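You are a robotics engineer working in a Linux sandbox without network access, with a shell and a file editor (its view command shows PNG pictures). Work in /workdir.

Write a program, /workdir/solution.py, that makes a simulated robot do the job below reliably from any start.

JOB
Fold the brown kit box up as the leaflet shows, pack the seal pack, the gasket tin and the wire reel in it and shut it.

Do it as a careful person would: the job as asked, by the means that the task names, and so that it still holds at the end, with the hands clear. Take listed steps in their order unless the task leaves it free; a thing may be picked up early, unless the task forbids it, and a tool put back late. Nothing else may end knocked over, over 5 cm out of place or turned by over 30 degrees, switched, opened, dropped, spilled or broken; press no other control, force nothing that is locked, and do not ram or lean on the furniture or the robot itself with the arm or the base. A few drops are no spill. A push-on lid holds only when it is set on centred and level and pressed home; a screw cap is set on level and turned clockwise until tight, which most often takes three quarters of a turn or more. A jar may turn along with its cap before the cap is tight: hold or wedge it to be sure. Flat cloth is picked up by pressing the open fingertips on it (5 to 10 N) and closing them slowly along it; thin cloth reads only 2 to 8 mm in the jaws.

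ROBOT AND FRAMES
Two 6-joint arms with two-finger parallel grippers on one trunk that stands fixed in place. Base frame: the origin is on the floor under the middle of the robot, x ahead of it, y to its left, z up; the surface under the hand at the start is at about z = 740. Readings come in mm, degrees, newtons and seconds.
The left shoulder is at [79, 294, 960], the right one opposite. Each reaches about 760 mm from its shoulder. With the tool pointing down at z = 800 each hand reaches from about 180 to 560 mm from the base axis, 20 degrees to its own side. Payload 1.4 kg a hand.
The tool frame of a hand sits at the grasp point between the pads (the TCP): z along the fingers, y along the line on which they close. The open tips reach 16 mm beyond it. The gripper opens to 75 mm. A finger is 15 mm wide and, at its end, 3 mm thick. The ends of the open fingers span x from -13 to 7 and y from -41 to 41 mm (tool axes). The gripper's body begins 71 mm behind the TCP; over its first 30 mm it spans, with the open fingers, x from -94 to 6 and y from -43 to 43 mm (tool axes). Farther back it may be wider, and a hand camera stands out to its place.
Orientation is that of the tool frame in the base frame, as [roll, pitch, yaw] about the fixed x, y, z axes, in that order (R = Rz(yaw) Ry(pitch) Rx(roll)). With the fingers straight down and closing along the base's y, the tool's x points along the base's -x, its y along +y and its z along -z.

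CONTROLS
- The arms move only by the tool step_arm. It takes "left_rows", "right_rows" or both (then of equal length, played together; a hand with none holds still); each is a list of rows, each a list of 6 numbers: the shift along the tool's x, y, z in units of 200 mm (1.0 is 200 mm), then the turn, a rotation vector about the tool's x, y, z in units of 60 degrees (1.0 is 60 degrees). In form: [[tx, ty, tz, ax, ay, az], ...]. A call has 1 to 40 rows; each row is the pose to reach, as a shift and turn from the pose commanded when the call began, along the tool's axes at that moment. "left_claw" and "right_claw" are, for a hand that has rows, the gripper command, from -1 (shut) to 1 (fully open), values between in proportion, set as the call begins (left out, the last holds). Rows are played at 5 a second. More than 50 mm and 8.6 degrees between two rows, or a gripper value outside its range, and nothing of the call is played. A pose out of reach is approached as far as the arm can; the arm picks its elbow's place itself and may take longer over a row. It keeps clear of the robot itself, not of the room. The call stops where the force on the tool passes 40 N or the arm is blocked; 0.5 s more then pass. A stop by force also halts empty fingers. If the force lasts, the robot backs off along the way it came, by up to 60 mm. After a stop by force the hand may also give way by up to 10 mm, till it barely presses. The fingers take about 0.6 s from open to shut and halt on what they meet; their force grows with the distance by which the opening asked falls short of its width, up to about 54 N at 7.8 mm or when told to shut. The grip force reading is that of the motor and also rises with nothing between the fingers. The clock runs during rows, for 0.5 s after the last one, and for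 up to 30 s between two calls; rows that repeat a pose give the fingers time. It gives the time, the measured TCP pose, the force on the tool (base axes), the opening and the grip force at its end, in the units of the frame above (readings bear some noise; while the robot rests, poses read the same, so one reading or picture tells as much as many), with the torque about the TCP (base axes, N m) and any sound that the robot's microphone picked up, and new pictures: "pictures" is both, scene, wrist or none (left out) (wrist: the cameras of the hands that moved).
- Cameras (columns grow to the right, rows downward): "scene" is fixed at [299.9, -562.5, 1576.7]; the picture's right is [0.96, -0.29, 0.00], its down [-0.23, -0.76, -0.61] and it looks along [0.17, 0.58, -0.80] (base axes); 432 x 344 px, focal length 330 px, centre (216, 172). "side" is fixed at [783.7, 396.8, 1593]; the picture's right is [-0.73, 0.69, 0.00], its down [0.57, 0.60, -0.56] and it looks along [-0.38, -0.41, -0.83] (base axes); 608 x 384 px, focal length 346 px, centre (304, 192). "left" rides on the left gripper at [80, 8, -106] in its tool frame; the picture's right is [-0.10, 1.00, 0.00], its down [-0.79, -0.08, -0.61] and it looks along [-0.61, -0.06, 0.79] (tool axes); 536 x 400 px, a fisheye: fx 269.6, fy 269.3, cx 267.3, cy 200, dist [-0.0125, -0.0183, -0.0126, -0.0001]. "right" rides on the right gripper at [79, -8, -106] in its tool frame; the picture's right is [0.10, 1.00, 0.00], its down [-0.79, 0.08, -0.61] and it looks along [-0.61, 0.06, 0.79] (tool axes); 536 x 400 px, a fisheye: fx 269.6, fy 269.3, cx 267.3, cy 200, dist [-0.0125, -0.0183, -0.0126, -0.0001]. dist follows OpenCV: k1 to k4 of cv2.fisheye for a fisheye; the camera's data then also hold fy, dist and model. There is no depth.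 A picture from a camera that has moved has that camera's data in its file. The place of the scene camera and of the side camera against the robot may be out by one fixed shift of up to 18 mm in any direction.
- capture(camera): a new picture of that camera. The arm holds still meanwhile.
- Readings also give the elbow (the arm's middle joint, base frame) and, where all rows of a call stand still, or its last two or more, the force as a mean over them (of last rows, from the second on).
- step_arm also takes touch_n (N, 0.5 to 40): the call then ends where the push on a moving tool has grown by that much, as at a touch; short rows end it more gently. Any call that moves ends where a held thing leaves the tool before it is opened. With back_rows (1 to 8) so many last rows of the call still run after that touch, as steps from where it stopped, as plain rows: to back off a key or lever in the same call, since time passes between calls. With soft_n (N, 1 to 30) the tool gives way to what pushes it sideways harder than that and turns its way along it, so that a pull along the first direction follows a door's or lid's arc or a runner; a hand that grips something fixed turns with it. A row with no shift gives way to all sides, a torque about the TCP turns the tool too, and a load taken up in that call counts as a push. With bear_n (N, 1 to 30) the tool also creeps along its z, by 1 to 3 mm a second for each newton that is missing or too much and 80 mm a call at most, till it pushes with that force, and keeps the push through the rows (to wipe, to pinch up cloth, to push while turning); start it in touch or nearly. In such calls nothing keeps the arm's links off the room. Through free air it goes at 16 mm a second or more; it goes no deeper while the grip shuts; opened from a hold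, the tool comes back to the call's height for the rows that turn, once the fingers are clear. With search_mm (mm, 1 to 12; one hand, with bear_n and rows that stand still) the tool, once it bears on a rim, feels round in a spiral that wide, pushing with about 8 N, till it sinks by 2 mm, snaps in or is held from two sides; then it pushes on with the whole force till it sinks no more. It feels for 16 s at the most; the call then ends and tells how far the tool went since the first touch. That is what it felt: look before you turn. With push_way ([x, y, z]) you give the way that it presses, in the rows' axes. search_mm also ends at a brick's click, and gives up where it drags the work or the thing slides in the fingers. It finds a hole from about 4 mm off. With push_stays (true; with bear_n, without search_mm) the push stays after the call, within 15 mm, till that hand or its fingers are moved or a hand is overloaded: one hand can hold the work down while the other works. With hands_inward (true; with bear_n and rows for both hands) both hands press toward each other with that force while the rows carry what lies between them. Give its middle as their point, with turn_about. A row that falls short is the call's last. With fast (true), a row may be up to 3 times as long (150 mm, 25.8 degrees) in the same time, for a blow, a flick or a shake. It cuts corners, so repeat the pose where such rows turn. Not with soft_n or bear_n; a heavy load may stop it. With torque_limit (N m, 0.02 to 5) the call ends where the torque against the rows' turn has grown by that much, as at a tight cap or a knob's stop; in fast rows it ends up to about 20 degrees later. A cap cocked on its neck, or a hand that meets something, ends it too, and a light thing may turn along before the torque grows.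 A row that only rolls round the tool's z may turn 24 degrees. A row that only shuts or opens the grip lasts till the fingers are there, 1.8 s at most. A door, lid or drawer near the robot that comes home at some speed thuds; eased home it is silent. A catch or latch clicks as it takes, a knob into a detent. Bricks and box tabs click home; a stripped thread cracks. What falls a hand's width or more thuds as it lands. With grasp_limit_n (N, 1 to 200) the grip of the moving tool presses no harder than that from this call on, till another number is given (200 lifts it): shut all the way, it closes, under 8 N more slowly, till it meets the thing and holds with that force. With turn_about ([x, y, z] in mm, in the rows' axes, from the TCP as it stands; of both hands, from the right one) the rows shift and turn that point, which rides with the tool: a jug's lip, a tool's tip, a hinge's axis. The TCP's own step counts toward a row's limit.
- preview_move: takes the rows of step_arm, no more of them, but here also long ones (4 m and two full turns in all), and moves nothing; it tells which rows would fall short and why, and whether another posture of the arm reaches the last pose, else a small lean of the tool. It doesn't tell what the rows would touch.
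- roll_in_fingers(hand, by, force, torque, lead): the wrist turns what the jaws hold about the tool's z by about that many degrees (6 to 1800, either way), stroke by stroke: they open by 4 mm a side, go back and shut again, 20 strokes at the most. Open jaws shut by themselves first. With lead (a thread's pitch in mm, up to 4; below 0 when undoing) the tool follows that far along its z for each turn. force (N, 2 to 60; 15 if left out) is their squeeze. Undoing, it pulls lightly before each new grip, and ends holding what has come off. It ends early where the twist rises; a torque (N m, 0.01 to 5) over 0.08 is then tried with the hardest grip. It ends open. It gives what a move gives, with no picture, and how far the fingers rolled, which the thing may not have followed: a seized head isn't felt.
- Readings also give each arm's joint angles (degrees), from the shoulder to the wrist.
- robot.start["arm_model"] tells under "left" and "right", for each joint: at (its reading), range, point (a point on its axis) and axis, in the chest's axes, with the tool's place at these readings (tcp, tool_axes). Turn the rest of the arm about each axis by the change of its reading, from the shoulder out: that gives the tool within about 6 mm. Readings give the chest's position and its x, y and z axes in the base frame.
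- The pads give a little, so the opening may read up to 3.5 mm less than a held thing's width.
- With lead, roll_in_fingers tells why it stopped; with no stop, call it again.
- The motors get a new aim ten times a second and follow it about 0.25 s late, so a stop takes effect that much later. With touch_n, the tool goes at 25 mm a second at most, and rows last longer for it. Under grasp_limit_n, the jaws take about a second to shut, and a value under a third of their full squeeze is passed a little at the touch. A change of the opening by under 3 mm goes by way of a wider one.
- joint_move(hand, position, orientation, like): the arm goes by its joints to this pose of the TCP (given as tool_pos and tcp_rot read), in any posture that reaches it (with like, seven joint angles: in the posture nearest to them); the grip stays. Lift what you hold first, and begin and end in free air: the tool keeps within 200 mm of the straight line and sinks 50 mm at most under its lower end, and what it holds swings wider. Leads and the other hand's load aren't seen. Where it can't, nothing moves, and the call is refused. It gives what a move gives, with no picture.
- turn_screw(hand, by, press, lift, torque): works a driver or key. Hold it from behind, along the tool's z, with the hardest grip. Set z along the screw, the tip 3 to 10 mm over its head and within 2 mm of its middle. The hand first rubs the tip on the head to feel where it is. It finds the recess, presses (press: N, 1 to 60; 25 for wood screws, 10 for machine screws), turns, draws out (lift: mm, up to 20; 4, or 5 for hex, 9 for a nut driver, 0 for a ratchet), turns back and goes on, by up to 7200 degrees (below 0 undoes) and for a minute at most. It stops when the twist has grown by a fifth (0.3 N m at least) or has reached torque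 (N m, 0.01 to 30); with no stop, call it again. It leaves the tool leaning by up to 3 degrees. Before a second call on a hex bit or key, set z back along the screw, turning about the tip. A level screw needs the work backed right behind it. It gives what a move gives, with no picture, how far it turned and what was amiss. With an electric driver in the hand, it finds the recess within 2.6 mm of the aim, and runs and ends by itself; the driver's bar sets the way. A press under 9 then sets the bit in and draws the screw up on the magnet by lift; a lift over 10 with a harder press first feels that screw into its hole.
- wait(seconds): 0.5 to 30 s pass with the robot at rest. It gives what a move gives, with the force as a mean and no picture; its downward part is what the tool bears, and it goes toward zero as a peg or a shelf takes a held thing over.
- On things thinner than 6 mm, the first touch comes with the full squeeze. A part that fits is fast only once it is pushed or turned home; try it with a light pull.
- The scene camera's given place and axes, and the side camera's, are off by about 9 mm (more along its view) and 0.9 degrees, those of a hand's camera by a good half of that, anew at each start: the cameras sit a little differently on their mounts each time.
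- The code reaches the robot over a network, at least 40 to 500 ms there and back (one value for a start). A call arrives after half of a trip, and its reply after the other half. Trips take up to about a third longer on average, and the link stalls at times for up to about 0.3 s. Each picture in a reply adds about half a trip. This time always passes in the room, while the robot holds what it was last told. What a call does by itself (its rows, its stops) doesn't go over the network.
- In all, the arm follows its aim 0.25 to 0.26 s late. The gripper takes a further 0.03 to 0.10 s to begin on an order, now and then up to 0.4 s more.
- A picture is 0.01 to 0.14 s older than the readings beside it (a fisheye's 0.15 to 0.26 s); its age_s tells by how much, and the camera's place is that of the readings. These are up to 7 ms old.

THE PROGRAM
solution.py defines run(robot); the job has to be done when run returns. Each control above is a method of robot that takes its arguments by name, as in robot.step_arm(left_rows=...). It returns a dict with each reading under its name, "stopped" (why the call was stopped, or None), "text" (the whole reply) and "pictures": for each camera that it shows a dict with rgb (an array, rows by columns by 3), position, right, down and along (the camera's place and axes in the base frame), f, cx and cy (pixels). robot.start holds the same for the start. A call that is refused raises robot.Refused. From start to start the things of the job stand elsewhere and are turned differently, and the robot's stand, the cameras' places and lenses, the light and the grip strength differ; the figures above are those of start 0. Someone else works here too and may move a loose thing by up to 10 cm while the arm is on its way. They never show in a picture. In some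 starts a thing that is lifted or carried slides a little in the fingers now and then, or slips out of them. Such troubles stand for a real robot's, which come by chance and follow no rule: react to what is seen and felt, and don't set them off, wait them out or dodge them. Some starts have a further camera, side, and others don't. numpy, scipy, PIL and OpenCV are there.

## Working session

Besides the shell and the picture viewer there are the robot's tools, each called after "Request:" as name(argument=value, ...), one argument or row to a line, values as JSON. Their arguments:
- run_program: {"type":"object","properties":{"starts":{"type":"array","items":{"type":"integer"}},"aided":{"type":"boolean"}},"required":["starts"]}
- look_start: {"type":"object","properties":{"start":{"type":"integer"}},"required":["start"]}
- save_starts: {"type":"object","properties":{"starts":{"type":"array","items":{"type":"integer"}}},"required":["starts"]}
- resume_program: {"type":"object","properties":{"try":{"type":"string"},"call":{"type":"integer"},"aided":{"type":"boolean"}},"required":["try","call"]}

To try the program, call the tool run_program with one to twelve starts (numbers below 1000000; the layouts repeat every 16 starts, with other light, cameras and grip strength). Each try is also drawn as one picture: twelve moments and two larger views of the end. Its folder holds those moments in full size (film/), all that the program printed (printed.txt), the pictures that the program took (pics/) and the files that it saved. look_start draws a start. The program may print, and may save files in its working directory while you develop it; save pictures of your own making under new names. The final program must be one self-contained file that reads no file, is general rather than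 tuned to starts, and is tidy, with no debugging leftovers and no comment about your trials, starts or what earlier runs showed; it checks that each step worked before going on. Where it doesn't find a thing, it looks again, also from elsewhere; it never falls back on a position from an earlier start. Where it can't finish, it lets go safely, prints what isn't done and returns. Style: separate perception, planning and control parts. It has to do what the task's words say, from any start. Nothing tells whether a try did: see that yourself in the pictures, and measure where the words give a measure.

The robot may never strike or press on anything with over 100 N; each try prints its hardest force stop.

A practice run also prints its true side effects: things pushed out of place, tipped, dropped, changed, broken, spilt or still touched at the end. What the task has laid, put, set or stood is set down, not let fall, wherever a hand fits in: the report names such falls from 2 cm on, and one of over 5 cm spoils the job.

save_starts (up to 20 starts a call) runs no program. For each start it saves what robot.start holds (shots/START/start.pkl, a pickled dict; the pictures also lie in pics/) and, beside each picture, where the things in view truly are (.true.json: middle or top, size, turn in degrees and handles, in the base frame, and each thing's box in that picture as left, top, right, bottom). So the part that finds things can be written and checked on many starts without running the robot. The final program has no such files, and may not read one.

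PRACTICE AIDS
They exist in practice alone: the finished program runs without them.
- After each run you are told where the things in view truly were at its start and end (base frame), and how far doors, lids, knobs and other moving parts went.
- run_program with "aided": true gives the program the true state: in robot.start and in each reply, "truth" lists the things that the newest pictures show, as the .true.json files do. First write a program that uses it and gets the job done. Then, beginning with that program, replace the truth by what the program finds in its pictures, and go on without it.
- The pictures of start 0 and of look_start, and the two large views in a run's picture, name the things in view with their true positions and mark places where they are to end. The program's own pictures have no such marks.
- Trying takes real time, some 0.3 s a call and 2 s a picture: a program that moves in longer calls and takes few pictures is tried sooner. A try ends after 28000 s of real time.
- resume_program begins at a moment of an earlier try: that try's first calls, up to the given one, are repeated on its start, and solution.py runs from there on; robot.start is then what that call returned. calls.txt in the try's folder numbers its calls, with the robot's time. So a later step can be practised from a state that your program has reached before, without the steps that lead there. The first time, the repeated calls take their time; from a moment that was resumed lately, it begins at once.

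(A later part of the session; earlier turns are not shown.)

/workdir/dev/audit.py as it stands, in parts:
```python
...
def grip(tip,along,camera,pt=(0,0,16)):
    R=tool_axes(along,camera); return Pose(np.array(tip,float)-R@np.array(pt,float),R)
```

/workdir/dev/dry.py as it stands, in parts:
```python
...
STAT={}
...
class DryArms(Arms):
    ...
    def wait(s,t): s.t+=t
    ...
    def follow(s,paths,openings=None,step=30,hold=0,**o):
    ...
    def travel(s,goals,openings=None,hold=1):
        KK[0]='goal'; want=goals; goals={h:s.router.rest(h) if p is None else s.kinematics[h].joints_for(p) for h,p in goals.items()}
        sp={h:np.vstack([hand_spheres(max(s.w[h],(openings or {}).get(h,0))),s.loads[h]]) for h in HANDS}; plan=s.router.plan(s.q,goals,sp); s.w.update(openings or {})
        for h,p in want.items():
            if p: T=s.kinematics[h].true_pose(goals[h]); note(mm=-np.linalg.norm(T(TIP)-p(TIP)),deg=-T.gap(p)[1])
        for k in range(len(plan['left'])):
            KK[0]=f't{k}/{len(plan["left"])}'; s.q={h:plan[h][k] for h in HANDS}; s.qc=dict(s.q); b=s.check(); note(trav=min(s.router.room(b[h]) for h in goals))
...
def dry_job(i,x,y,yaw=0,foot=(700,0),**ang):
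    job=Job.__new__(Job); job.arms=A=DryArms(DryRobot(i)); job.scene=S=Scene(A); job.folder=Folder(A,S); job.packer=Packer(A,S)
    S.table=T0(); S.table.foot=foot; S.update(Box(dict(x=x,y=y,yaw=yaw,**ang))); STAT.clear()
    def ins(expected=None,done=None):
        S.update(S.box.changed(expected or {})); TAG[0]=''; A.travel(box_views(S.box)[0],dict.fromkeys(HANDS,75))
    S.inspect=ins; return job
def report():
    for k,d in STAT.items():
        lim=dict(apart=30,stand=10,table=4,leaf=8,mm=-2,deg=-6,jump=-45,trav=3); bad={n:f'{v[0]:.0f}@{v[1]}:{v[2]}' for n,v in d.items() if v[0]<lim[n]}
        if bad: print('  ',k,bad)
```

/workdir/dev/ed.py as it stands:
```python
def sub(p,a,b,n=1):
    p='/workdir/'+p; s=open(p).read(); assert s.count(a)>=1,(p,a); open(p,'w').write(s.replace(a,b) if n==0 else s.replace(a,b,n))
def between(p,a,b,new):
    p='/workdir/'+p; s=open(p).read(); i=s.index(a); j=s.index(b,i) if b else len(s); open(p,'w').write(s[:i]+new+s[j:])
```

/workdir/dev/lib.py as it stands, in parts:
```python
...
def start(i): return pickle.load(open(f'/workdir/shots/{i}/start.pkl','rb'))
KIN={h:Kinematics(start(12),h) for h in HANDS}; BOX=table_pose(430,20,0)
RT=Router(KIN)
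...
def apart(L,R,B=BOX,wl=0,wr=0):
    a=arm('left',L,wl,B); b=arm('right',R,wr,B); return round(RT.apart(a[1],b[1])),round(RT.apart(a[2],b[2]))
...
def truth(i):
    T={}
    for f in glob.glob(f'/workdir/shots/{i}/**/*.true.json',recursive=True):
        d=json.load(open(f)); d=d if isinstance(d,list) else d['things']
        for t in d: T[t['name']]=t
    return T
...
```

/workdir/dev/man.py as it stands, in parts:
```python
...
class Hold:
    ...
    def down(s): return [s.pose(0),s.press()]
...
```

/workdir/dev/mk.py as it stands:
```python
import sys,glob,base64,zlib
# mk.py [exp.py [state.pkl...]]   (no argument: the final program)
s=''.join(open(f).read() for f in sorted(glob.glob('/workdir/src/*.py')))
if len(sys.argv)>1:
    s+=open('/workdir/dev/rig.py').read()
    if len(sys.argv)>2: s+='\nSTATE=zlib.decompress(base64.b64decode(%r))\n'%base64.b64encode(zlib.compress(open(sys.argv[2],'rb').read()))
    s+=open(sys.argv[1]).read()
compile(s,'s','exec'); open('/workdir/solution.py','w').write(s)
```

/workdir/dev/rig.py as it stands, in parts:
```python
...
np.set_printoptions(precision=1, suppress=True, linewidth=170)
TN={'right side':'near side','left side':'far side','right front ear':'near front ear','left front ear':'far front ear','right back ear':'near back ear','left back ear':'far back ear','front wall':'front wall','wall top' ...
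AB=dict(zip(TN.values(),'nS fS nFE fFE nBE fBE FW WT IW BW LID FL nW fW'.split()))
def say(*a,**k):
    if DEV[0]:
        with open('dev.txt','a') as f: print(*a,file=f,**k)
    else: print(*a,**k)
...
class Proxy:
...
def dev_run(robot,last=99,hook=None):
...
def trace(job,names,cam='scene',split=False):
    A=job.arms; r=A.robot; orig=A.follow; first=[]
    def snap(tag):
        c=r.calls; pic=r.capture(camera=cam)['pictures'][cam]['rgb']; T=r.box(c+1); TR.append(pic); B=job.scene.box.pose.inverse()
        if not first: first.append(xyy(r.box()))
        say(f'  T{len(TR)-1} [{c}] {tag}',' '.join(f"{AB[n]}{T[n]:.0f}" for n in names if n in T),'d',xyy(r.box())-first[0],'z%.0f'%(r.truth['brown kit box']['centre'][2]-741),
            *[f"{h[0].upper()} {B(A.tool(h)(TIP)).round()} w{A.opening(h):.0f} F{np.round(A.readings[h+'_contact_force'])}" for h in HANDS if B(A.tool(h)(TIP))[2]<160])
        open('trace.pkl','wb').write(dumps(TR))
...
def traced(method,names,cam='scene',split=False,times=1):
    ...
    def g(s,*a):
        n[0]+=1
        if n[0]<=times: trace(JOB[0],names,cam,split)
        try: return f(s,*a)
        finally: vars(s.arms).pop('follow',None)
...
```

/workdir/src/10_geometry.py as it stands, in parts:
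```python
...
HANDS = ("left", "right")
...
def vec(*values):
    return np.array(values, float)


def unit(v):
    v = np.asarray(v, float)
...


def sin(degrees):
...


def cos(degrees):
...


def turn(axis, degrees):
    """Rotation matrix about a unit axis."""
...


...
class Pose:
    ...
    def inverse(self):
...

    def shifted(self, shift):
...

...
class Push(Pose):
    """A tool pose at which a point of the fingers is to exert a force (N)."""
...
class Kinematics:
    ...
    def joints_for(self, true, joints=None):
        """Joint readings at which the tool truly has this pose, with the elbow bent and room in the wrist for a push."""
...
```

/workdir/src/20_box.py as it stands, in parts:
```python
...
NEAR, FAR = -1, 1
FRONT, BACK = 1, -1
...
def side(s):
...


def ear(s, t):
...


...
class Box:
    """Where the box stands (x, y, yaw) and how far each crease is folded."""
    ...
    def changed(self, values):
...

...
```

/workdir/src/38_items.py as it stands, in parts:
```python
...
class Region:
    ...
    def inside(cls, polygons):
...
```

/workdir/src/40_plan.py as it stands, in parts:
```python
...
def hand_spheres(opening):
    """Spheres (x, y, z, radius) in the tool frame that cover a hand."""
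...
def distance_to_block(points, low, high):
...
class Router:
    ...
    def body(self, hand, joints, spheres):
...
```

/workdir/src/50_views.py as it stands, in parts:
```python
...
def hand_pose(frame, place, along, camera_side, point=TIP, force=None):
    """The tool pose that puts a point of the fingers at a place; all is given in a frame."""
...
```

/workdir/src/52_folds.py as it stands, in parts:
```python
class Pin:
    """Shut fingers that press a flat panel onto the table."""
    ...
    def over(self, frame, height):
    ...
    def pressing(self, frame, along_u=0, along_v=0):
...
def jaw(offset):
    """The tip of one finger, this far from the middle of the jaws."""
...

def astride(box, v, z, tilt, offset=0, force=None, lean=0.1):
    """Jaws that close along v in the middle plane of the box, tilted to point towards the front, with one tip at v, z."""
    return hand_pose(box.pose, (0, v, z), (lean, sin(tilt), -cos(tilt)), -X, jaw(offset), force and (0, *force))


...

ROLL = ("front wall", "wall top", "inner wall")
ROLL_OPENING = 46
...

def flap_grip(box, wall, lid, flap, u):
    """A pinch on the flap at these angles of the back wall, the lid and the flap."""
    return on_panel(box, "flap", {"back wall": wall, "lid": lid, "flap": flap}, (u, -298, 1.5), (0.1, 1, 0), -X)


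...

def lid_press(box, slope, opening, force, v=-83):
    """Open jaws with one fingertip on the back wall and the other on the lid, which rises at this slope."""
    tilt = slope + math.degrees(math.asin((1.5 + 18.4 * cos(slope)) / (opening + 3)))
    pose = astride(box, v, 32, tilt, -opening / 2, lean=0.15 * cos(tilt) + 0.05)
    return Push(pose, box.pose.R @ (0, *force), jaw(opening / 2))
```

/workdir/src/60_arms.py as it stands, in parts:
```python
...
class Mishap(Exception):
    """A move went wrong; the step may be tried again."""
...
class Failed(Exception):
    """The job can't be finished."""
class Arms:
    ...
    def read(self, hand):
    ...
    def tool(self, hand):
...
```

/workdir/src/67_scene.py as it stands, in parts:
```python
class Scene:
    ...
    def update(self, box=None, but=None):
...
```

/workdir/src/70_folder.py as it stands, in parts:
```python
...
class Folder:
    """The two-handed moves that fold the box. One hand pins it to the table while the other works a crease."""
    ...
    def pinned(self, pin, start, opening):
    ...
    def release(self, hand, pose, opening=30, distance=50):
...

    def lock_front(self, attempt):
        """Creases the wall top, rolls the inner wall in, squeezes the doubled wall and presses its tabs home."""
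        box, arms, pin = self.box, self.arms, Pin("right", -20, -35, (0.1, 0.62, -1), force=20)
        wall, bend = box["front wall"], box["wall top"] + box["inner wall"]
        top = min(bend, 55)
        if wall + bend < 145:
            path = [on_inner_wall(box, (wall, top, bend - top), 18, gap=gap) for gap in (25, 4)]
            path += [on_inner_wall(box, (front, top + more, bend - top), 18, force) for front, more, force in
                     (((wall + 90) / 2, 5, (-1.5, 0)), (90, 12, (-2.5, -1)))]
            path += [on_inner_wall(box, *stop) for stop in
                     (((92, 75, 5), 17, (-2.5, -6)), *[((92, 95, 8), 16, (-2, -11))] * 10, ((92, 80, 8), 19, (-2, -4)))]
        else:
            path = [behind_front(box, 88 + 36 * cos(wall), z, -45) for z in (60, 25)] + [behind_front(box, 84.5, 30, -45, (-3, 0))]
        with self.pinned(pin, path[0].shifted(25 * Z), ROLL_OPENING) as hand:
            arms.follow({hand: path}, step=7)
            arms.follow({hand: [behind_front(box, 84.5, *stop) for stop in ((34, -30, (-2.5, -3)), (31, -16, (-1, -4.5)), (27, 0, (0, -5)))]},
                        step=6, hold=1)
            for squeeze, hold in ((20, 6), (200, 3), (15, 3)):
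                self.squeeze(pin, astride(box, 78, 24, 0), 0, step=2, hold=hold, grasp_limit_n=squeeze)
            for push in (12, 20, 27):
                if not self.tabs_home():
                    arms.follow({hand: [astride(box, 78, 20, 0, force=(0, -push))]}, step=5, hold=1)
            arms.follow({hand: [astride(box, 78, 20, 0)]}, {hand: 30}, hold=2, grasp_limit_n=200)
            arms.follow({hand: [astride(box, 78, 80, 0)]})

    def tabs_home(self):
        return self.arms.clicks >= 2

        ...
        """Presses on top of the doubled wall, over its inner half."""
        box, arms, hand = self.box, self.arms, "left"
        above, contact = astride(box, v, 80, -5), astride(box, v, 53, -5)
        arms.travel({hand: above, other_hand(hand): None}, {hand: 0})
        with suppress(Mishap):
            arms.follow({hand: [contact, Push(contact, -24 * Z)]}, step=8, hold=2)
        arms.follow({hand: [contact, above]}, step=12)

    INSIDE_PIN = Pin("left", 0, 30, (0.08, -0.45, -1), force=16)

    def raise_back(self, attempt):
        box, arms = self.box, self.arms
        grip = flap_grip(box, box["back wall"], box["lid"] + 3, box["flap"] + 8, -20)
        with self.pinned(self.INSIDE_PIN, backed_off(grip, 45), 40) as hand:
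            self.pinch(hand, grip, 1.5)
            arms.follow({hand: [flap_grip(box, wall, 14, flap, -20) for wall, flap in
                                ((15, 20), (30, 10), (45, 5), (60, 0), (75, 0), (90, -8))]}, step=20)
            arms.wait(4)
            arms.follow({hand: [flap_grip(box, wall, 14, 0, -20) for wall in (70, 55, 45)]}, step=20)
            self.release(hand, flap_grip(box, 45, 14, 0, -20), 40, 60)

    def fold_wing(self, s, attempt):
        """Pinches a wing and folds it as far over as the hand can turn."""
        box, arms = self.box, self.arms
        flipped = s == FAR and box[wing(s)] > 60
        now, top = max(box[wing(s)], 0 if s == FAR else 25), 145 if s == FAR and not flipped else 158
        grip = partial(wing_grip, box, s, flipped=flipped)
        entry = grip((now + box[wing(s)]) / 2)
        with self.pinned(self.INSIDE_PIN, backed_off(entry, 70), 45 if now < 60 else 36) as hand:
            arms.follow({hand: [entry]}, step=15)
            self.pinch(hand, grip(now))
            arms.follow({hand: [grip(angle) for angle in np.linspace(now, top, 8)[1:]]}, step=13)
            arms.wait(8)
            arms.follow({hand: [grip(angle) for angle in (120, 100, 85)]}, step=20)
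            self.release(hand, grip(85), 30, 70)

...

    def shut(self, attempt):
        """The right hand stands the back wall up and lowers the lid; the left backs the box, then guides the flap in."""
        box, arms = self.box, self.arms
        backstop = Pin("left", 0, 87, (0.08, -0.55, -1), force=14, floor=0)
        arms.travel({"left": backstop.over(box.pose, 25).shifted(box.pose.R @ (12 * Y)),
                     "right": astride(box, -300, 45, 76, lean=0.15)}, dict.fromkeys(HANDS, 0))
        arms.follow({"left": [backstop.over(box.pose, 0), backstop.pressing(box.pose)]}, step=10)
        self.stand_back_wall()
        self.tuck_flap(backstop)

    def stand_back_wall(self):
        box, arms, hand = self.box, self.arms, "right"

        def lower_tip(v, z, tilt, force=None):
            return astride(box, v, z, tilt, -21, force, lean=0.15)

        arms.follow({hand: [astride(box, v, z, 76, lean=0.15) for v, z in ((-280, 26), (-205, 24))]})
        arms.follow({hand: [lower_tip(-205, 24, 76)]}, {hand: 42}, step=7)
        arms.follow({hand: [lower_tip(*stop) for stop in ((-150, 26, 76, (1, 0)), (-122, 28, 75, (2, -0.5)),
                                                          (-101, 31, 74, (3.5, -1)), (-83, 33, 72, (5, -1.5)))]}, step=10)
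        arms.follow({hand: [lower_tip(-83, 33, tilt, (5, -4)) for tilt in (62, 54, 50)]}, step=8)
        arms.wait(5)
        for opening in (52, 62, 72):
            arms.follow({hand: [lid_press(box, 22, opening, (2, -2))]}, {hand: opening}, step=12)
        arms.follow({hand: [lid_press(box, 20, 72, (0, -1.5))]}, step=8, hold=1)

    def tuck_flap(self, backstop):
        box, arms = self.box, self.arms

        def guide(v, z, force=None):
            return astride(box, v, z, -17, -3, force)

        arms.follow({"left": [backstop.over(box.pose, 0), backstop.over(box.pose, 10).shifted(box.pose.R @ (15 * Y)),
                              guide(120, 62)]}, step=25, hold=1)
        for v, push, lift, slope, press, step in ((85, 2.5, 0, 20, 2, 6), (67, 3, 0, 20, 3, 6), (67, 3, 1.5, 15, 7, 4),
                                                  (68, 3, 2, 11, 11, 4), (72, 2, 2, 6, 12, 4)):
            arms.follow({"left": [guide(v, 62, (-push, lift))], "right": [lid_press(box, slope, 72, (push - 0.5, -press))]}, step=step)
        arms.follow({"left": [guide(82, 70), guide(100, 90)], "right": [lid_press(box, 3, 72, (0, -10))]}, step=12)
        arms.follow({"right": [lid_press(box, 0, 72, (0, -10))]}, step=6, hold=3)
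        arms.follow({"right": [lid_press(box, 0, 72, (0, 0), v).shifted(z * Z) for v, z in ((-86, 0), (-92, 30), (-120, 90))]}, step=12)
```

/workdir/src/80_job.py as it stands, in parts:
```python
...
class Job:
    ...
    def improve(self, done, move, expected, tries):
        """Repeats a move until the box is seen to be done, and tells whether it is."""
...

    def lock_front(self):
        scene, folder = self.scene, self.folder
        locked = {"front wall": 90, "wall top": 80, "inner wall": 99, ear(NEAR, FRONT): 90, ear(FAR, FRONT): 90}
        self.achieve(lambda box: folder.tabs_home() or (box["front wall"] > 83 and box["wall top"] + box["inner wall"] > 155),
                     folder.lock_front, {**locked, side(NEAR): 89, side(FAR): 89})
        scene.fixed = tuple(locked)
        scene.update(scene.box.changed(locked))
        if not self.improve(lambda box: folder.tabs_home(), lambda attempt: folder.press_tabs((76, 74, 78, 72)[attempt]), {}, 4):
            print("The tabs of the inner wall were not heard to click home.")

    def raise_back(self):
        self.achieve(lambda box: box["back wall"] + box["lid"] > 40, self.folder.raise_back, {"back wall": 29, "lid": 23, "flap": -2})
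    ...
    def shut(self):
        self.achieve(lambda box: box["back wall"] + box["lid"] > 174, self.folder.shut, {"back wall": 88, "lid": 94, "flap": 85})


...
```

```bash
cd /workdir && cat dev/ed.py dev/dry.py
cat > /tmp/p1.py <<'E'
exec(open('/workdir/dev/ed.py').read())
F='src/52_folds.py'
sub(F,'''def astride(box, v, z, tilt, offset=0, force=None, lean=0.1):
    """Jaws that close along v in the middle plane of the box, tilted to point towards the front, with one tip at v, z."""
    return hand_pose(box.pose, (0, v, z),''','''def astride(box, v, z, tilt, offset=0, force=None, lean=0.1, u=0):
    """Jaws that close along v, tilted to point towards the front, with one tip at v, z."""
    return hand_pose(box.pose, (u, v, z),''')
between(F,'ROLL = ("front wall"','def flap_grip','''def on_front(box, v, z, tilt=0, offset=0, force=None):
    """The left hand at the front wall, off its middle, which leaves room for the right one."""
    return astride(box, v, z, tilt, offset, force, u=32)


def wall_roll(box):
    """The opening and the path with which the inner finger rolls the inner wall down. The outer one ends behind the front wall."""
    wall = box["front wall"]
    if wall + box["wall top"] + box["inner wall"] < 135:
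        return 52, [on_front(box, v, z, tilt, -26, force) for v, z, tilt, force in
                    ((132, 80, -28, None), (108, 84, -28, (-1, 0)), (80, 88, -26, (-1.5, 0)), (52, 82, -22, (-2, -1)),
                     (41, 68, -14, (-2, -4)), (37, 53, -6, (-0.5, -5)), (36, 40, 0, (0, -5)), (38, 26, 0, (1, -5)))]
    behind = 92 + 44 * cos(wall)
    return 46, [on_front(box, v, z, tilt, 23, force) for v, z, tilt, force in
                ((behind + 6, 75, -45, None), (behind, 32, -45, None), (84.5, 32, -45, (-3, 0)), (84.5, 34, -30, (-2.5, -3)),
                 (84.5, 31, -16, (-1, -4.5)), (84.5, 27, 0, (0, -5)))]


def over_front(box, v, z, press=0, tilt=64):
    """Shut fingers that reach over the front wall from inside. They are rolled so that their lowest edge is about level."""
    along = vec(0.15, sin(tilt), -cos(tilt))
    return hand_pose(box.pose, (-48, v, z), along, turn(unit(along), 30) @ -X, force=-press * Z)


''')
F='src/70_folder.py'
between(F,'    def lock_front(self, attempt):','    INSIDE_PIN','''    def lock_front(self, attempt):
        """Rolls the inner wall in and holds it to the front wall, while the other hand presses its tabs home."""
        box, arms, pin = self.box, self.arms, Pin("right", 0, -35, (0.1, 0.62, -1), force=20)
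        opening, path = wall_roll(box)
        with self.pinned(pin, path[0], opening) as hand:
            arms.follow({hand: path[1:]}, step=8, hold=1)
            for squeeze, hold in ((20, 6), (200, 3), (8, 3)):
                self.squeeze(pin, on_front(box, 78, 24), 0, step=2, hold=hold, grasp_limit_n=squeeze)
        if 6 < arms.opening(hand) < 13:
            self.press_tabs()
        arms.follow({hand: [on_front(box, 78, 24)]}, {hand: 30}, hold=2, grasp_limit_n=200)
        arms.follow({hand: [on_front(box, 78, 80)]})

    def press_tabs(self):
        box, arms = self.box, self.arms
        way_in = [over_front(box, 10, 72, tilt=52), over_front(box, 55, 78), over_front(box, 88, 76), over_front(box, 88, 60)]
        arms.follow({"right": way_in}, step=20)
        for press, slide in ((8, 5), (12, 10), (15, 15)):
            if not self.tabs_home():
                arms.follow({"right": [over_front(box, 88, 57, press)], "left": [on_front(box, 78, 22, force=(0, -slide))]},
                            step=10, hold=3)
        arms.follow({"right": way_in[::-1], "left": [on_front(box, 78, 22)]}, step=20)

    def tabs_home(self):
        return self.arms.clicks >= 2

''')
sub(F,'''for angle in (120, 100, 85)]}, step=20)
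            self.release(hand, grip(85), 30, 70)''','''for angle in (125, 108, 94)]}, step=20)
            self.release(hand, grip(92), 30, 70)''')
s=open(F).read(); s=s[:s.index('    def shut(self, attempt):')]+'''    def shut(self, attempt):
        """The right hand stands the back wall up and lowers the lid; the left backs the box, then guides the flap in."""
        box, arms = self.box, self.arms
        backstop = Pin("left", 0, 87, (0.08, -0.55, -1), force=14, floor=0)
        arms.travel({"left": backstop.over(box.pose, 25).shifted(box.pose.R @ (12 * Y)),
                     "right": astride(box, -300, 45, 76, lean=0.15)}, dict.fromkeys(HANDS, 0))
        arms.follow({"left": [backstop.over(box.pose, 0), backstop.pressing(box.pose)]}, step=10)
        self.stand_back_wall()
        self.lower_lid()
        arms.follow({"left": [backstop.over(box.pose, 0), backstop.over(box.pose, 10).shifted(box.pose.R @ (20 * Y)),
                              flap_guide(box, 125)]}, step=25, hold=1)
        self.tuck_flap()

    def stand_back_wall(self):
        box, arms, hand = self.box, self.arms, "right"

        def lower_tip(v, z, tilt, force=None, opening=42):
            return astride(box, v, z, tilt, -opening / 2, force, lean=0.15)

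        arms.follow({hand: [astride(box, v, z, 76, lean=0.15) for v, z in ((-280, 26), (-205, 24))]})
        arms.follow({hand: [lower_tip(-205, 24, 76)]}, {hand: 42}, step=7)
        arms.follow({hand: [lower_tip(*stop) for stop in ((-150, 26, 76, (1, 0)), (-122, 28, 75, (2, -0.5)),
                                                          (-101, 31, 74, (3.5, -1)), (-83, 33, 72, (5, -1.5)))]}, step=10)
        for opening in (52, 62, LID_OPENING):
            arms.follow({hand: [lower_tip(-80, 34, 70, (4.5, -1.5), opening)]}, {hand: opening}, step=12)

    def on_lid(self):
        """Where the upper fingertip of the right hand is in the box frame."""
        return self.box.pose.inverse()(self.arms.tool("right")(jaw(LID_OPENING / 2)))

    def lower_lid(self):
        """Lowers the lid until the wings are inside, and lets the creases set."""
        box, arms = self.box, self.arms
        arms.follow({"right": [lid_press(box, slope, (4, -press)) for slope, press in ((48, 1.5), (36, 2.5), (24, 3))]}, step=8, hold=2)
        if self.on_lid()[2] > 92:
            raise Mishap("the lid does not come down")
        arms.wait(5)
        arms.follow({"right": [lid_press(box, 23, (1, -2))]}, step=8, hold=1)

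    def tuck_flap(self):
        """The left hand folds the flap and holds it clear of the front wall until the right has pressed the lid down."""
        box, arms = self.box, self.arms

        def guide(v, force):
            return flap_guide(box, v + np.clip(self.on_lid()[1] + 24, 0, 25), force)

        for v, push in ((80, 2.5), (60, 3)):
            arms.follow({"left": [guide(v, (-push, 0))], "right": [lid_press(box, 22, (push - 0.5, -2.5))]}, step=6)
        for press in (6, 9, 12, 15, 18, 21):
            arms.follow({"left": [guide(61, (-3, 2))], "right": [lid_press(box, 14, (2.5, -press))]}, step=5, hold=1)
            if self.on_lid()[2] < 61:
                break
        else:
            raise Mishap("the flap does not go in")
        arms.follow({"left": [guide(76, (0, 1)).shifted(5 * Z), guide(100, None).shifted(25 * Z)],
                     "right": [lid_press(box, 4, (1, -10))]}, step=12)
        arms.follow({"right": [lid_press(box, 0, (0, -9))]}, step=6, hold=3)
        arms.follow({"right": [lid_press(box, 0, (0, 0), v).shifted(z * Z) for v, z in ((-80, 0), (-86, 30), (-120, 90))]}, step=12)
'''
open(F,'w').write(s)
F='src/52_folds.py'
s=open(F).read(); s=s[:s.index('def lid_press')]+'''LID_OPENING = 72


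def lid_press(box, slope, force, v=-80):
    """Open jaws with one fingertip on the back wall and the other on the lid, which rises at this slope."""
    tilt = slope + math.degrees(math.asin((1.5 + 16.4 * cos(slope)) / (LID_OPENING + 3)))
    pose = astride(box, v, 34, tilt, -LID_OPENING / 2, lean=0.15 * cos(tilt) + 0.05)
    return Push(pose, box.pose.R @ (0, *force), jaw(LID_OPENING / 2))


def flap_guide(box, v, force=None):
    """Shut fingers just above the front wall, tilted so that the face which meets the flap is upright."""
    return astride(box, v, 66, -17, -3, force)
'''
open(F,'w').write(s)
F='src/80_job.py'
between(F,'    def lock_front(self):','    def raise_back','''    def lock_front(self):
        scene, folder = self.scene, self.folder
        locked = {"front wall": 90, "wall top": 80, "inner wall": 99, ear(NEAR, FRONT): 90, ear(FAR, FRONT): 90}
        if not self.improve(lambda box: folder.tabs_home(), folder.lock_front, {**locked, side(NEAR): 89, side(FAR): 89}, 4):
            if scene.box["front wall"] < 83 or scene.box["wall top"] + scene.box["inner wall"] < 155:
                raise Failed("the inner wall does not stay in")
            print("The tabs of the inner wall were not heard to click home.")
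        scene.fixed = tuple(locked)
        scene.update(scene.box.changed(locked))

''')
sub(F,'box["lid"] > 174','box["lid"] > 166')
E
python3 /tmp/p1.py; cat src/67_scene.py
```

```text
def sub(p,a,b,n=1):
    p='/workdir/'+p; s=open(p).read(); assert s.count(a)>=1,(p,a); open(p,'w').write(s.replace(a,b) if n==0 else s.replace(a,b,n))
def between(p,a,b,new):
    p='/workdir/'+p; s=open(p).read(); i=s.index(a); j=s.index(b,i) if b else len(s); open(p,'w').write(s[:i]+new+s[j:])
exec(open('/workdir/dev/lib.py').read())
import inspect as _i
class DryRobot:
    def __init__(s,i): s.start=start(i)
STAT={}
def note(**k):
    f=[x.function for x in _i.stack(0) if x.filename.endswith(('70_folder.py','75_packer.py','67_scene.py')) and x.function not in('pin','pinned','pinch','release','unpin','__enter__')]
    d=STAT.setdefault((f[-1] if f else '?')+TAG[0],{})
    ln=[x.lineno for x in _i.stack(0) if f and x.function==f[-1]]
    for n,v in k.items(): d[n]=min(d.get(n,(1e9,)),(v,ln[0] if ln else 0,str(KK[0])))
TAG=['']; KK=[0]
class DryArms(Arms):
    def __init__(s,r):
        Arms.__init__(s,r); s.q={h:Arms.joints(s,h) for h in HANDS}; s.qc=dict(s.q); s.w={h:75 for h in HANDS}; s.t=0
    def joints(s,h): return s.q[h]
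    def opening(s,h): return s.w[h]
    def wait(s,t): s.t+=t
    def check(s,**more):
        b={h:s.router.body(h,s.q[h],hand_spheres(s.w[h])) for h in HANDS}; c={h:s.router.body(h,s.qc[h],hand_spheres(s.w[h])) for h in HANDS}
        big={h:(b[h][0][b[h][1]>12],b[h][1][b[h][1]>12]) for h in HANDS}
        lf=s.router.blocks[-1]
        note(apart=min(s.router.apart(b['left'],b['right']),s.router.apart(c['left'],c['right'])),stand=min((distance_to_block(x[0],*Router.STAND)-x[1]).min() for x in b.values()),
             table=min((x[0][:,2]-740-x[1]).min() for x in big.values()),leaf=min((distance_to_block(lf[0](x[0]),*lf[1:])-x[1]).min() for x in b.values()),**more); return b
    def follow(s,paths,openings=None,step=30,hold=0,**o):
        for h,w in (openings or {}).items(): s.w[h]=max(w,2.6) if 'grasp_limit_n' not in o else max(w,40)
        for k in range(max(len(p) for p in paths.values())):
            KK[0]=k
            for h,p in paths.items():
                if k<len(p):
                    K=s.kinematics[h]; q=K.joints_for(p[k],s.q[h]); j=np.abs(q-s.q[h]).max(); s.q[h]=q; s.qc[h]=q+K.strain(q,p[k]); T=K.true_pose(q)
                    note(mm=-np.linalg.norm(T(TIP)-p[k](TIP)),deg=-T.gap(p[k])[1],jump=-j)
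            s.check()
    def travel(s,goals,openings=None,hold=1):
        KK[0]='goal'; want=goals; goals={h:s.router.rest(h) if p is None else s.kinematics[h].joints_for(p) for h,p in goals.items()}
        sp={h:np.vstack([hand_spheres(max(s.w[h],(openings or {}).get(h,0))),s.loads[h]]) for h in HANDS}; plan=s.router.plan(s.q,goals,sp); s.w.update(openings or {})
        for h,p in want.items():
            if p: T=s.kinematics[h].true_pose(goals[h]); note(mm=-np.linalg.norm(T(TIP)-p(TIP)),deg=-T.gap(p)[1])
        for k in range(len(plan['left'])):
            KK[0]=f't{k}/{len(plan["left"])}'; s.q={h:plan[h][k] for h in HANDS}; s.qc=dict(s.q); b=s.check(); note(trav=min(s.router.room(b[h]) for h in goals))
class T0:
    edge=(190,0); foot=(700,0); near_limit=Table.near_limit; far_limit=Table.far_limit; clutter=Region(np.zeros(Region.GRID.shape[:2])); not_bare=Region(Region.GRID[...,0]<220)
def dry_job(i,x,y,yaw=0,foot=(700,0),**ang):
    job=Job.__new__(Job); job.arms=A=DryArms(DryRobot(i)); job.scene=S=Scene(A); job.folder=Folder(A,S); job.packer=Packer(A,S)
    S.table=T0(); S.table.foot=foot; S.update(Box(dict(x=x,y=y,yaw=yaw,**ang))); STAT.clear()
    def ins(expected=None,done=None):
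        S.update(S.box.changed(expected or {})); TAG[0]=''; A.travel(box_views(S.box)[0],dict.fromkeys(HANDS,75))
    S.inspect=ins; return job
def report():
    for k,d in STAT.items():
        lim=dict(apart=30,stand=10,table=4,leaf=8,mm=-2,deg=-6,jump=-45,trav=3); bad={n:f'{v[0]:.0f}@{v[1]}:{v[2]}' for n,v in d.items() if v[0]<lim[n]}
        if bad: print('  ',k,bad)


class Scene:
    """What is known of the box, the items and the table. It is kept up to date by looking."""

    def __init__(self, arms):
        self.arms, self.eyes = arms, Eyes(arms)
        self.box = self.table = None
        self.places = {}
        self.fixed = ()

    def update(self, box=None, but=None):
        self.box = box or self.box
        self.arms.router.avoid(self.box, self.table, {item: place for item, place in self.places.items() if item != but})

    def survey(self):
        """Finds the blank, the items and the free part of the table."""
        shots = []
        for shift in (0, 60, -40):
            shots += self.eyes.tour(survey_views(shift))
            rough = self.eyes.learn_colours(shots)
            blank = rough and self.eyes.learn_arms(shots, rough)
            if blank:
                break
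        else:
            raise Failed("the flat blank was not found")
        self.update(blank)
        cameras = [self.eyes.develop(shot) for shot in shots]
        for item in ITEMS:
            self.places[item] = find_item(cameras, item)[0]
            cameras.append(self.locate(item))
        self.table = Table(cameras, blank, self.places)
        self.update()

    def calibrate(self):
        """Learns the arms' errors precisely, round the place where the blank now lies."""
        for _ in range(2):
            blank = self.eyes.learn_arms(self.eyes.tour(calibration_views(self.box)), self.box)
            if blank:
                return self.update(blank)
            self.inspect()
        raise Failed("the hand cameras do not agree on the blank")

    def locate(self, item):
        """Looks at an item from close by, searching the table if it is not where it was. Gives the last picture."""
        for shift in (0, 60, -40, None):
            for _ in range(3):
                guess = self.places[item]
                hand = hand_for(guess)
                camera = self.eyes.develop(self.eyes.tour([{hand: item_view(guess), other_hand(hand): None}])[0])
                place, match = find_item([camera], item, guess.p[:2], (130, 130))
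                if match < 0.4:
                    break
                self.places[item] = place
                self.update()
                if place.gap(guess)[0] < 45:
                    return camera
            if shift is not None:
                self.places[item] = find_item([self.eyes.develop(shot) for shot in self.eyes.tour(survey_views(shift))], item)[0]
        raise Failed(f"the {item.name} was not found")

    def inspect(self, expected=None, done=None):
        """Measures the box. Some of its values may have changed, presumably to those expected.

        If it does not look done at first sight, it gets a second look from elsewhere.
        """
        before, expected, cameras = self.box, expected or {}, []
        self.update(before.changed(expected))
        for poses in box_views(self.box) + survey_views()[1:]:
            cameras += [self.eyes.develop(shot) for shot in self.eyes.tour([poses])]
            fit = measure_box(cameras, before, expected, self.fixed)
            if fit.quality > 0.7 - 0.04 * len(cameras):
                self.update(fit.box)
                if done is None or done(fit.box) or len(cameras) > 2:
                    return
        raise Failed("the box is not in a state that can be made out")
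```

```bash
cd /workdir && cat > /tmp/p2.py <<'E'
exec(open('/workdir/dev/ed.py').read())
F='src/70_folder.py'
sub(F,'''        self.lower_lid()
        arms.follow({"left": [backstop''','''        self.lower_lid()
        origin = self.on_lid()[1] - 4
        arms.follow({"left": [backstop''')
sub(F,'self.tuck_flap()','self.tuck_flap(origin)')
sub(F,'''    def tuck_flap(self):
        """The left hand folds the flap and holds it clear of the front wall until the right has pressed the lid down."""''','''    def tuck_flap(self, origin):
        """The left hand folds the flap and holds it clear of the front wall until the right has pressed the lid down.

        The box slides meanwhile; the right fingertip on the lid tells by how far, counted from its origin.
        """''')
sub(F,'v + np.clip(self.on_lid()[1] + 24, 0, 25)','v + np.clip(self.on_lid()[1] - origin, 0, 25)')
sub(F,'[2] < 61','[2] < 60')
sub(F,'[2] > 92','[2] > 86')
E
python3 /tmp/p2.py; cat > /tmp/d1.py <<'E'
exec(open('/workdir/dev/dry.py').read())
E_={ear(s,t):88 for s in (-1,1) for t in (-1,1)}; E_.update({side(-1):82,side(1):82})
for x,y,yaw in ((408,18,2),(482,28,-5)):
  for st in ((53,35,5),(53,38,67)):
    job=dry_job(12,x,y,yaw,(x+146 if x<420 else 700,0),**E_,**dict(zip(('front wall','wall top','inner wall'),st)),lid=16,flap=17)
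    f=job.arms.follow
    def fol(paths,openings=None,**o):
        f(paths,openings,**o)
        if o.get('grasp_limit_n')==8: job.arms.w['left']=9
    job.arms.follow=fol
    job.folder.lock_front(0); print(x,st); report(); print('   apart',STAT['lock_front']['apart'])
  job=dry_job(12,x,y,yaw,(x+146 if x<420 else 700,0),**E_,**{'front wall':90,'wall top':80,'inner wall':99,'back wall':7,'near wing':86,'far wing':86},lid=21,flap=52)
  try: job.folder.shut(0)
  except Mishap as e: print(e)
  print('shut'); report(); print('   apart',STAT['shut']['apart'])
  for s in (-1,1): job.folder.fold_wing(s,0)
  report()
E
python3 /tmp/d1.py
```

```text
408 (53, 35, 5)
   lock_front {'apart': '30@173:1'}
   apart (np.float64(29.827554320676477), 173, '1')
408 (53, 38, 67)
   lock_front {'apart': '30@173:1'}
   apart (np.float64(29.827554320677166), 173, '1')
  MISHAP ('the flap does not go in',) ['tuck_flap:286', 'shut:241', '<module>:13']
the flap does not go in
shut
   shut {'table': '-11@236:0', 'trav': '2@233:t25/26'}
   apart (np.float64(62.78494511564094), 241, '0')
   shut {'table': '-11@236:0', 'trav': '2@233:t25/26'}
482 (53, 35, 5)
   lock_front {'apart': '30@173:1'}
   apart (np.float64(29.827554320676384), 173, '1')
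482 (53, 38, 67)
   lock_front {'apart': '30@173:1'}
   apart (np.float64(29.82755432067652), 173, '1')
  MISHAP ('the flap does not go in',) ['tuck_flap:286', 'shut:241', '<module>:13']
the flap does not go in
shut
   shut {'table': '3@236:1', 'jump': '-53@236:1'}
   apart (np.float64(60.897953446661944), 241, '0')
   shut {'table': '3@236:1', 'jump': '-53@236:1'}
```

```bash
cd /workdir && cat > /tmp/d2.py <<'E'
exec(open('/workdir/dev/lib.py').read())
for x in (404,415,440,482):
    box=Box(dict(x=x,y=20,yaw=0))
    for lean in (0.05,0.15,0.3):
        out=[]
        for v,z,t in ((-300,45,76),(-280,26,76),(-280,32,74),(-205,24,76),(-150,46,76)):
            k=KIN['right']; q=k.joints_for(astride(box,v,z,t,lean=lean)); c,r=RT.body('right',q,hand_spheres(0)); g=c[:,2]-740-r; g[r<12]=99
            out.append((int(g.min()),int(g.argmin())-len(g),int(q[4]),int(q[3]),int((distance_to_block(c,*RT.STAND)-r).min())))
        print(x,lean,out)
box=Box(dict(x=440,y=20,yaw=0))
L=on_front(box,78,24); ql=KIN['left'].joints_for(L); bl=RT.body('left',ql,hand_spheres(9))
for a in ((10,72,0,52),(10,60,0,52),(55,78),(55,70),(88,76),(88,70),(88,60)):
    q=KIN['right'].joints_for(over_front(box,*a)); print(a,round(RT.apart(bl,RT.body('right',q,hand_spheres(0)))))
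E
python3 /tmp/d2.py
```

```text
404 0.05 [(7, -9, 23, 86, 93), (-16, -9, 21, 83, 100), (0, -9, 22, 79, 97), (2, -63, 15, 49, 100), (24, -63, 14, 13, 96)]
404 0.15 [(5, -9, 20, 79, 84), (-8, -9, 18, 70, 88), (7, -9, 19, 65, 86), (2, -63, 13, 24, 89), (24, -63, 15, -15, 84)]
404 0.3 [(19, -9, 15, 58, 69), (4, -63, 14, 43, 75), (13, -63, 16, 40, 71), (2, -63, 14, -18, 76), (24, -63, 20, -48, 69)]
415 0.05 [(10, -9, 23, 86, 103), (-15, -9, 21, 85, 110), (0, -9, 22, 81, 108), (2, -63, 15, 51, 111), (24, -63, 14, 15, 107)]
415 0.15 [(6, -9, 19, 81, 95), (-7, -9, 18, 71, 99), (9, -9, 19, 66, 96), (2, -63, 13, 24, 100), (24, -63, 15, -13, 95)]
415 0.3 [(21, -9, 15, 57, 80), (4, -63, 14, 42, 85), (13, -63, 15, 39, 82), (2, -63, 14, -17, 86), (24, -63, 20, -46, 79)]
440 0.05 [(16, -9, 22, 86, 125), (-8, -9, 20, 86, 129), (1, -9, 21, 85, 133), (2, -63, 15, 54, 135), (24, -63, 14, 19, 132)]
440 0.15 [(8, -9, 19, 84, 120), (-4, -9, 17, 73, 123), (11, -9, 18, 69, 121), (2, -63, 13, 26, 124), (24, -63, 15, -9, 119)]
440 0.3 [(23, -63, 14, 56, 104), (4, -63, 13, 41, 109), (13, -63, 15, 38, 106), (2, -63, 15, -16, 109), (24, -63, 20, -41, 104)]
482 0.05 [(28, -9, 20, 86, 125), (4, -9, 19, 86, 117), (15, -9, 20, 86, 121), (2, -63, 14, 61, 143), (24, -63, 14, 27, 171)]
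482 0.15 [(18, -9, 17, 86, 123), (0, -9, 16, 79, 123), (14, -63, 17, 74, 133), (2, -63, 13, 31, 163), (24, -63, 15, -1, 161)]
482 0.3 [(23, -63, 14, 55, 146), (4, -63, 13, 40, 149), (13, -63, 15, 38, 147), (2, -63, 15, -12, 150), (24, -63, 20, -34, 146)]
(10, 72, 0, 52) 78
(10, 60, 0, 52) 84
(55, 78) 48
(55, 70) 55
(88, 76) 31
(88, 70) 36
(88, 60) 38
```

```bash
cd /workdir && cat > /tmp/p3.py <<'E'
exec(open('/workdir/dev/ed.py').read())
F='src/70_folder.py'
sub(F,'over_front(box, 55, 78), over_front(box, 88, 76)','over_front(box, 55, 74), over_front(box, 88, 70)')
sub(F,'astride(box, -300, 45, 76, lean=0.15)}','astride(box, -300, 45, 76, lean=0.3)}')
sub(F,'[astride(box, v, z, 76, lean=0.15) for v, z in ((-280, 26), (-205, 24))]','[astride(box, -280, 27, 76, lean=0.3), astride(box, -205, 24, 76, lean=0.15)]')
E
python3 /tmp/p3.py; cat > dev/e.py <<'E'
def run(robot):
    traced('lock_front',['front wall','wall top','inner wall','near front ear','near side'],times=2)
    traced('shut',['back wall','lid','flap','near wing','far wing'],times=2)
    y=[t for t in robot.start['truth'] if t['name']=='brown kit box'][0]['centre']
    if int(y[0]+y[1])%3==0:
        P=Folder.press_tabs; n=[0]
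        def skip(s):
            n[0]+=1
            if n[0]>1: P(s)
            else: say('SKIP press')
        Folder.press_tabs=skip
    dev_run(robot)
E
sed -i 's/    def snap(tag):/    def snap(tag):/; s/\*\[f"{h\[0\].upper()} {B(A.tool(h)(TIP)).round()}/*([JOB[0].folder.on_lid()[1:].round()] if "lid" in names else []),*[f"{h[0].upper()} {B(A.tool(h)(TIP)).round()}/' dev/rig.py; python3 dev/mk.py dev/e.py; python3 -c "
exec(open('dev/lib.py').read())
for i in range(16):
    y=truth(i)['brown kit box']['centre']; print(i,int(y[0]+y[1])%3==0,end='; ')"
```

```text
0 False; 1 False; 2 False; 3 False; 4 False; 5 False; 6 False; 7 False; 8 True; 9 True; 10 False; 11 False; 12 False; 13 False; 14 False; 15 True; 
```

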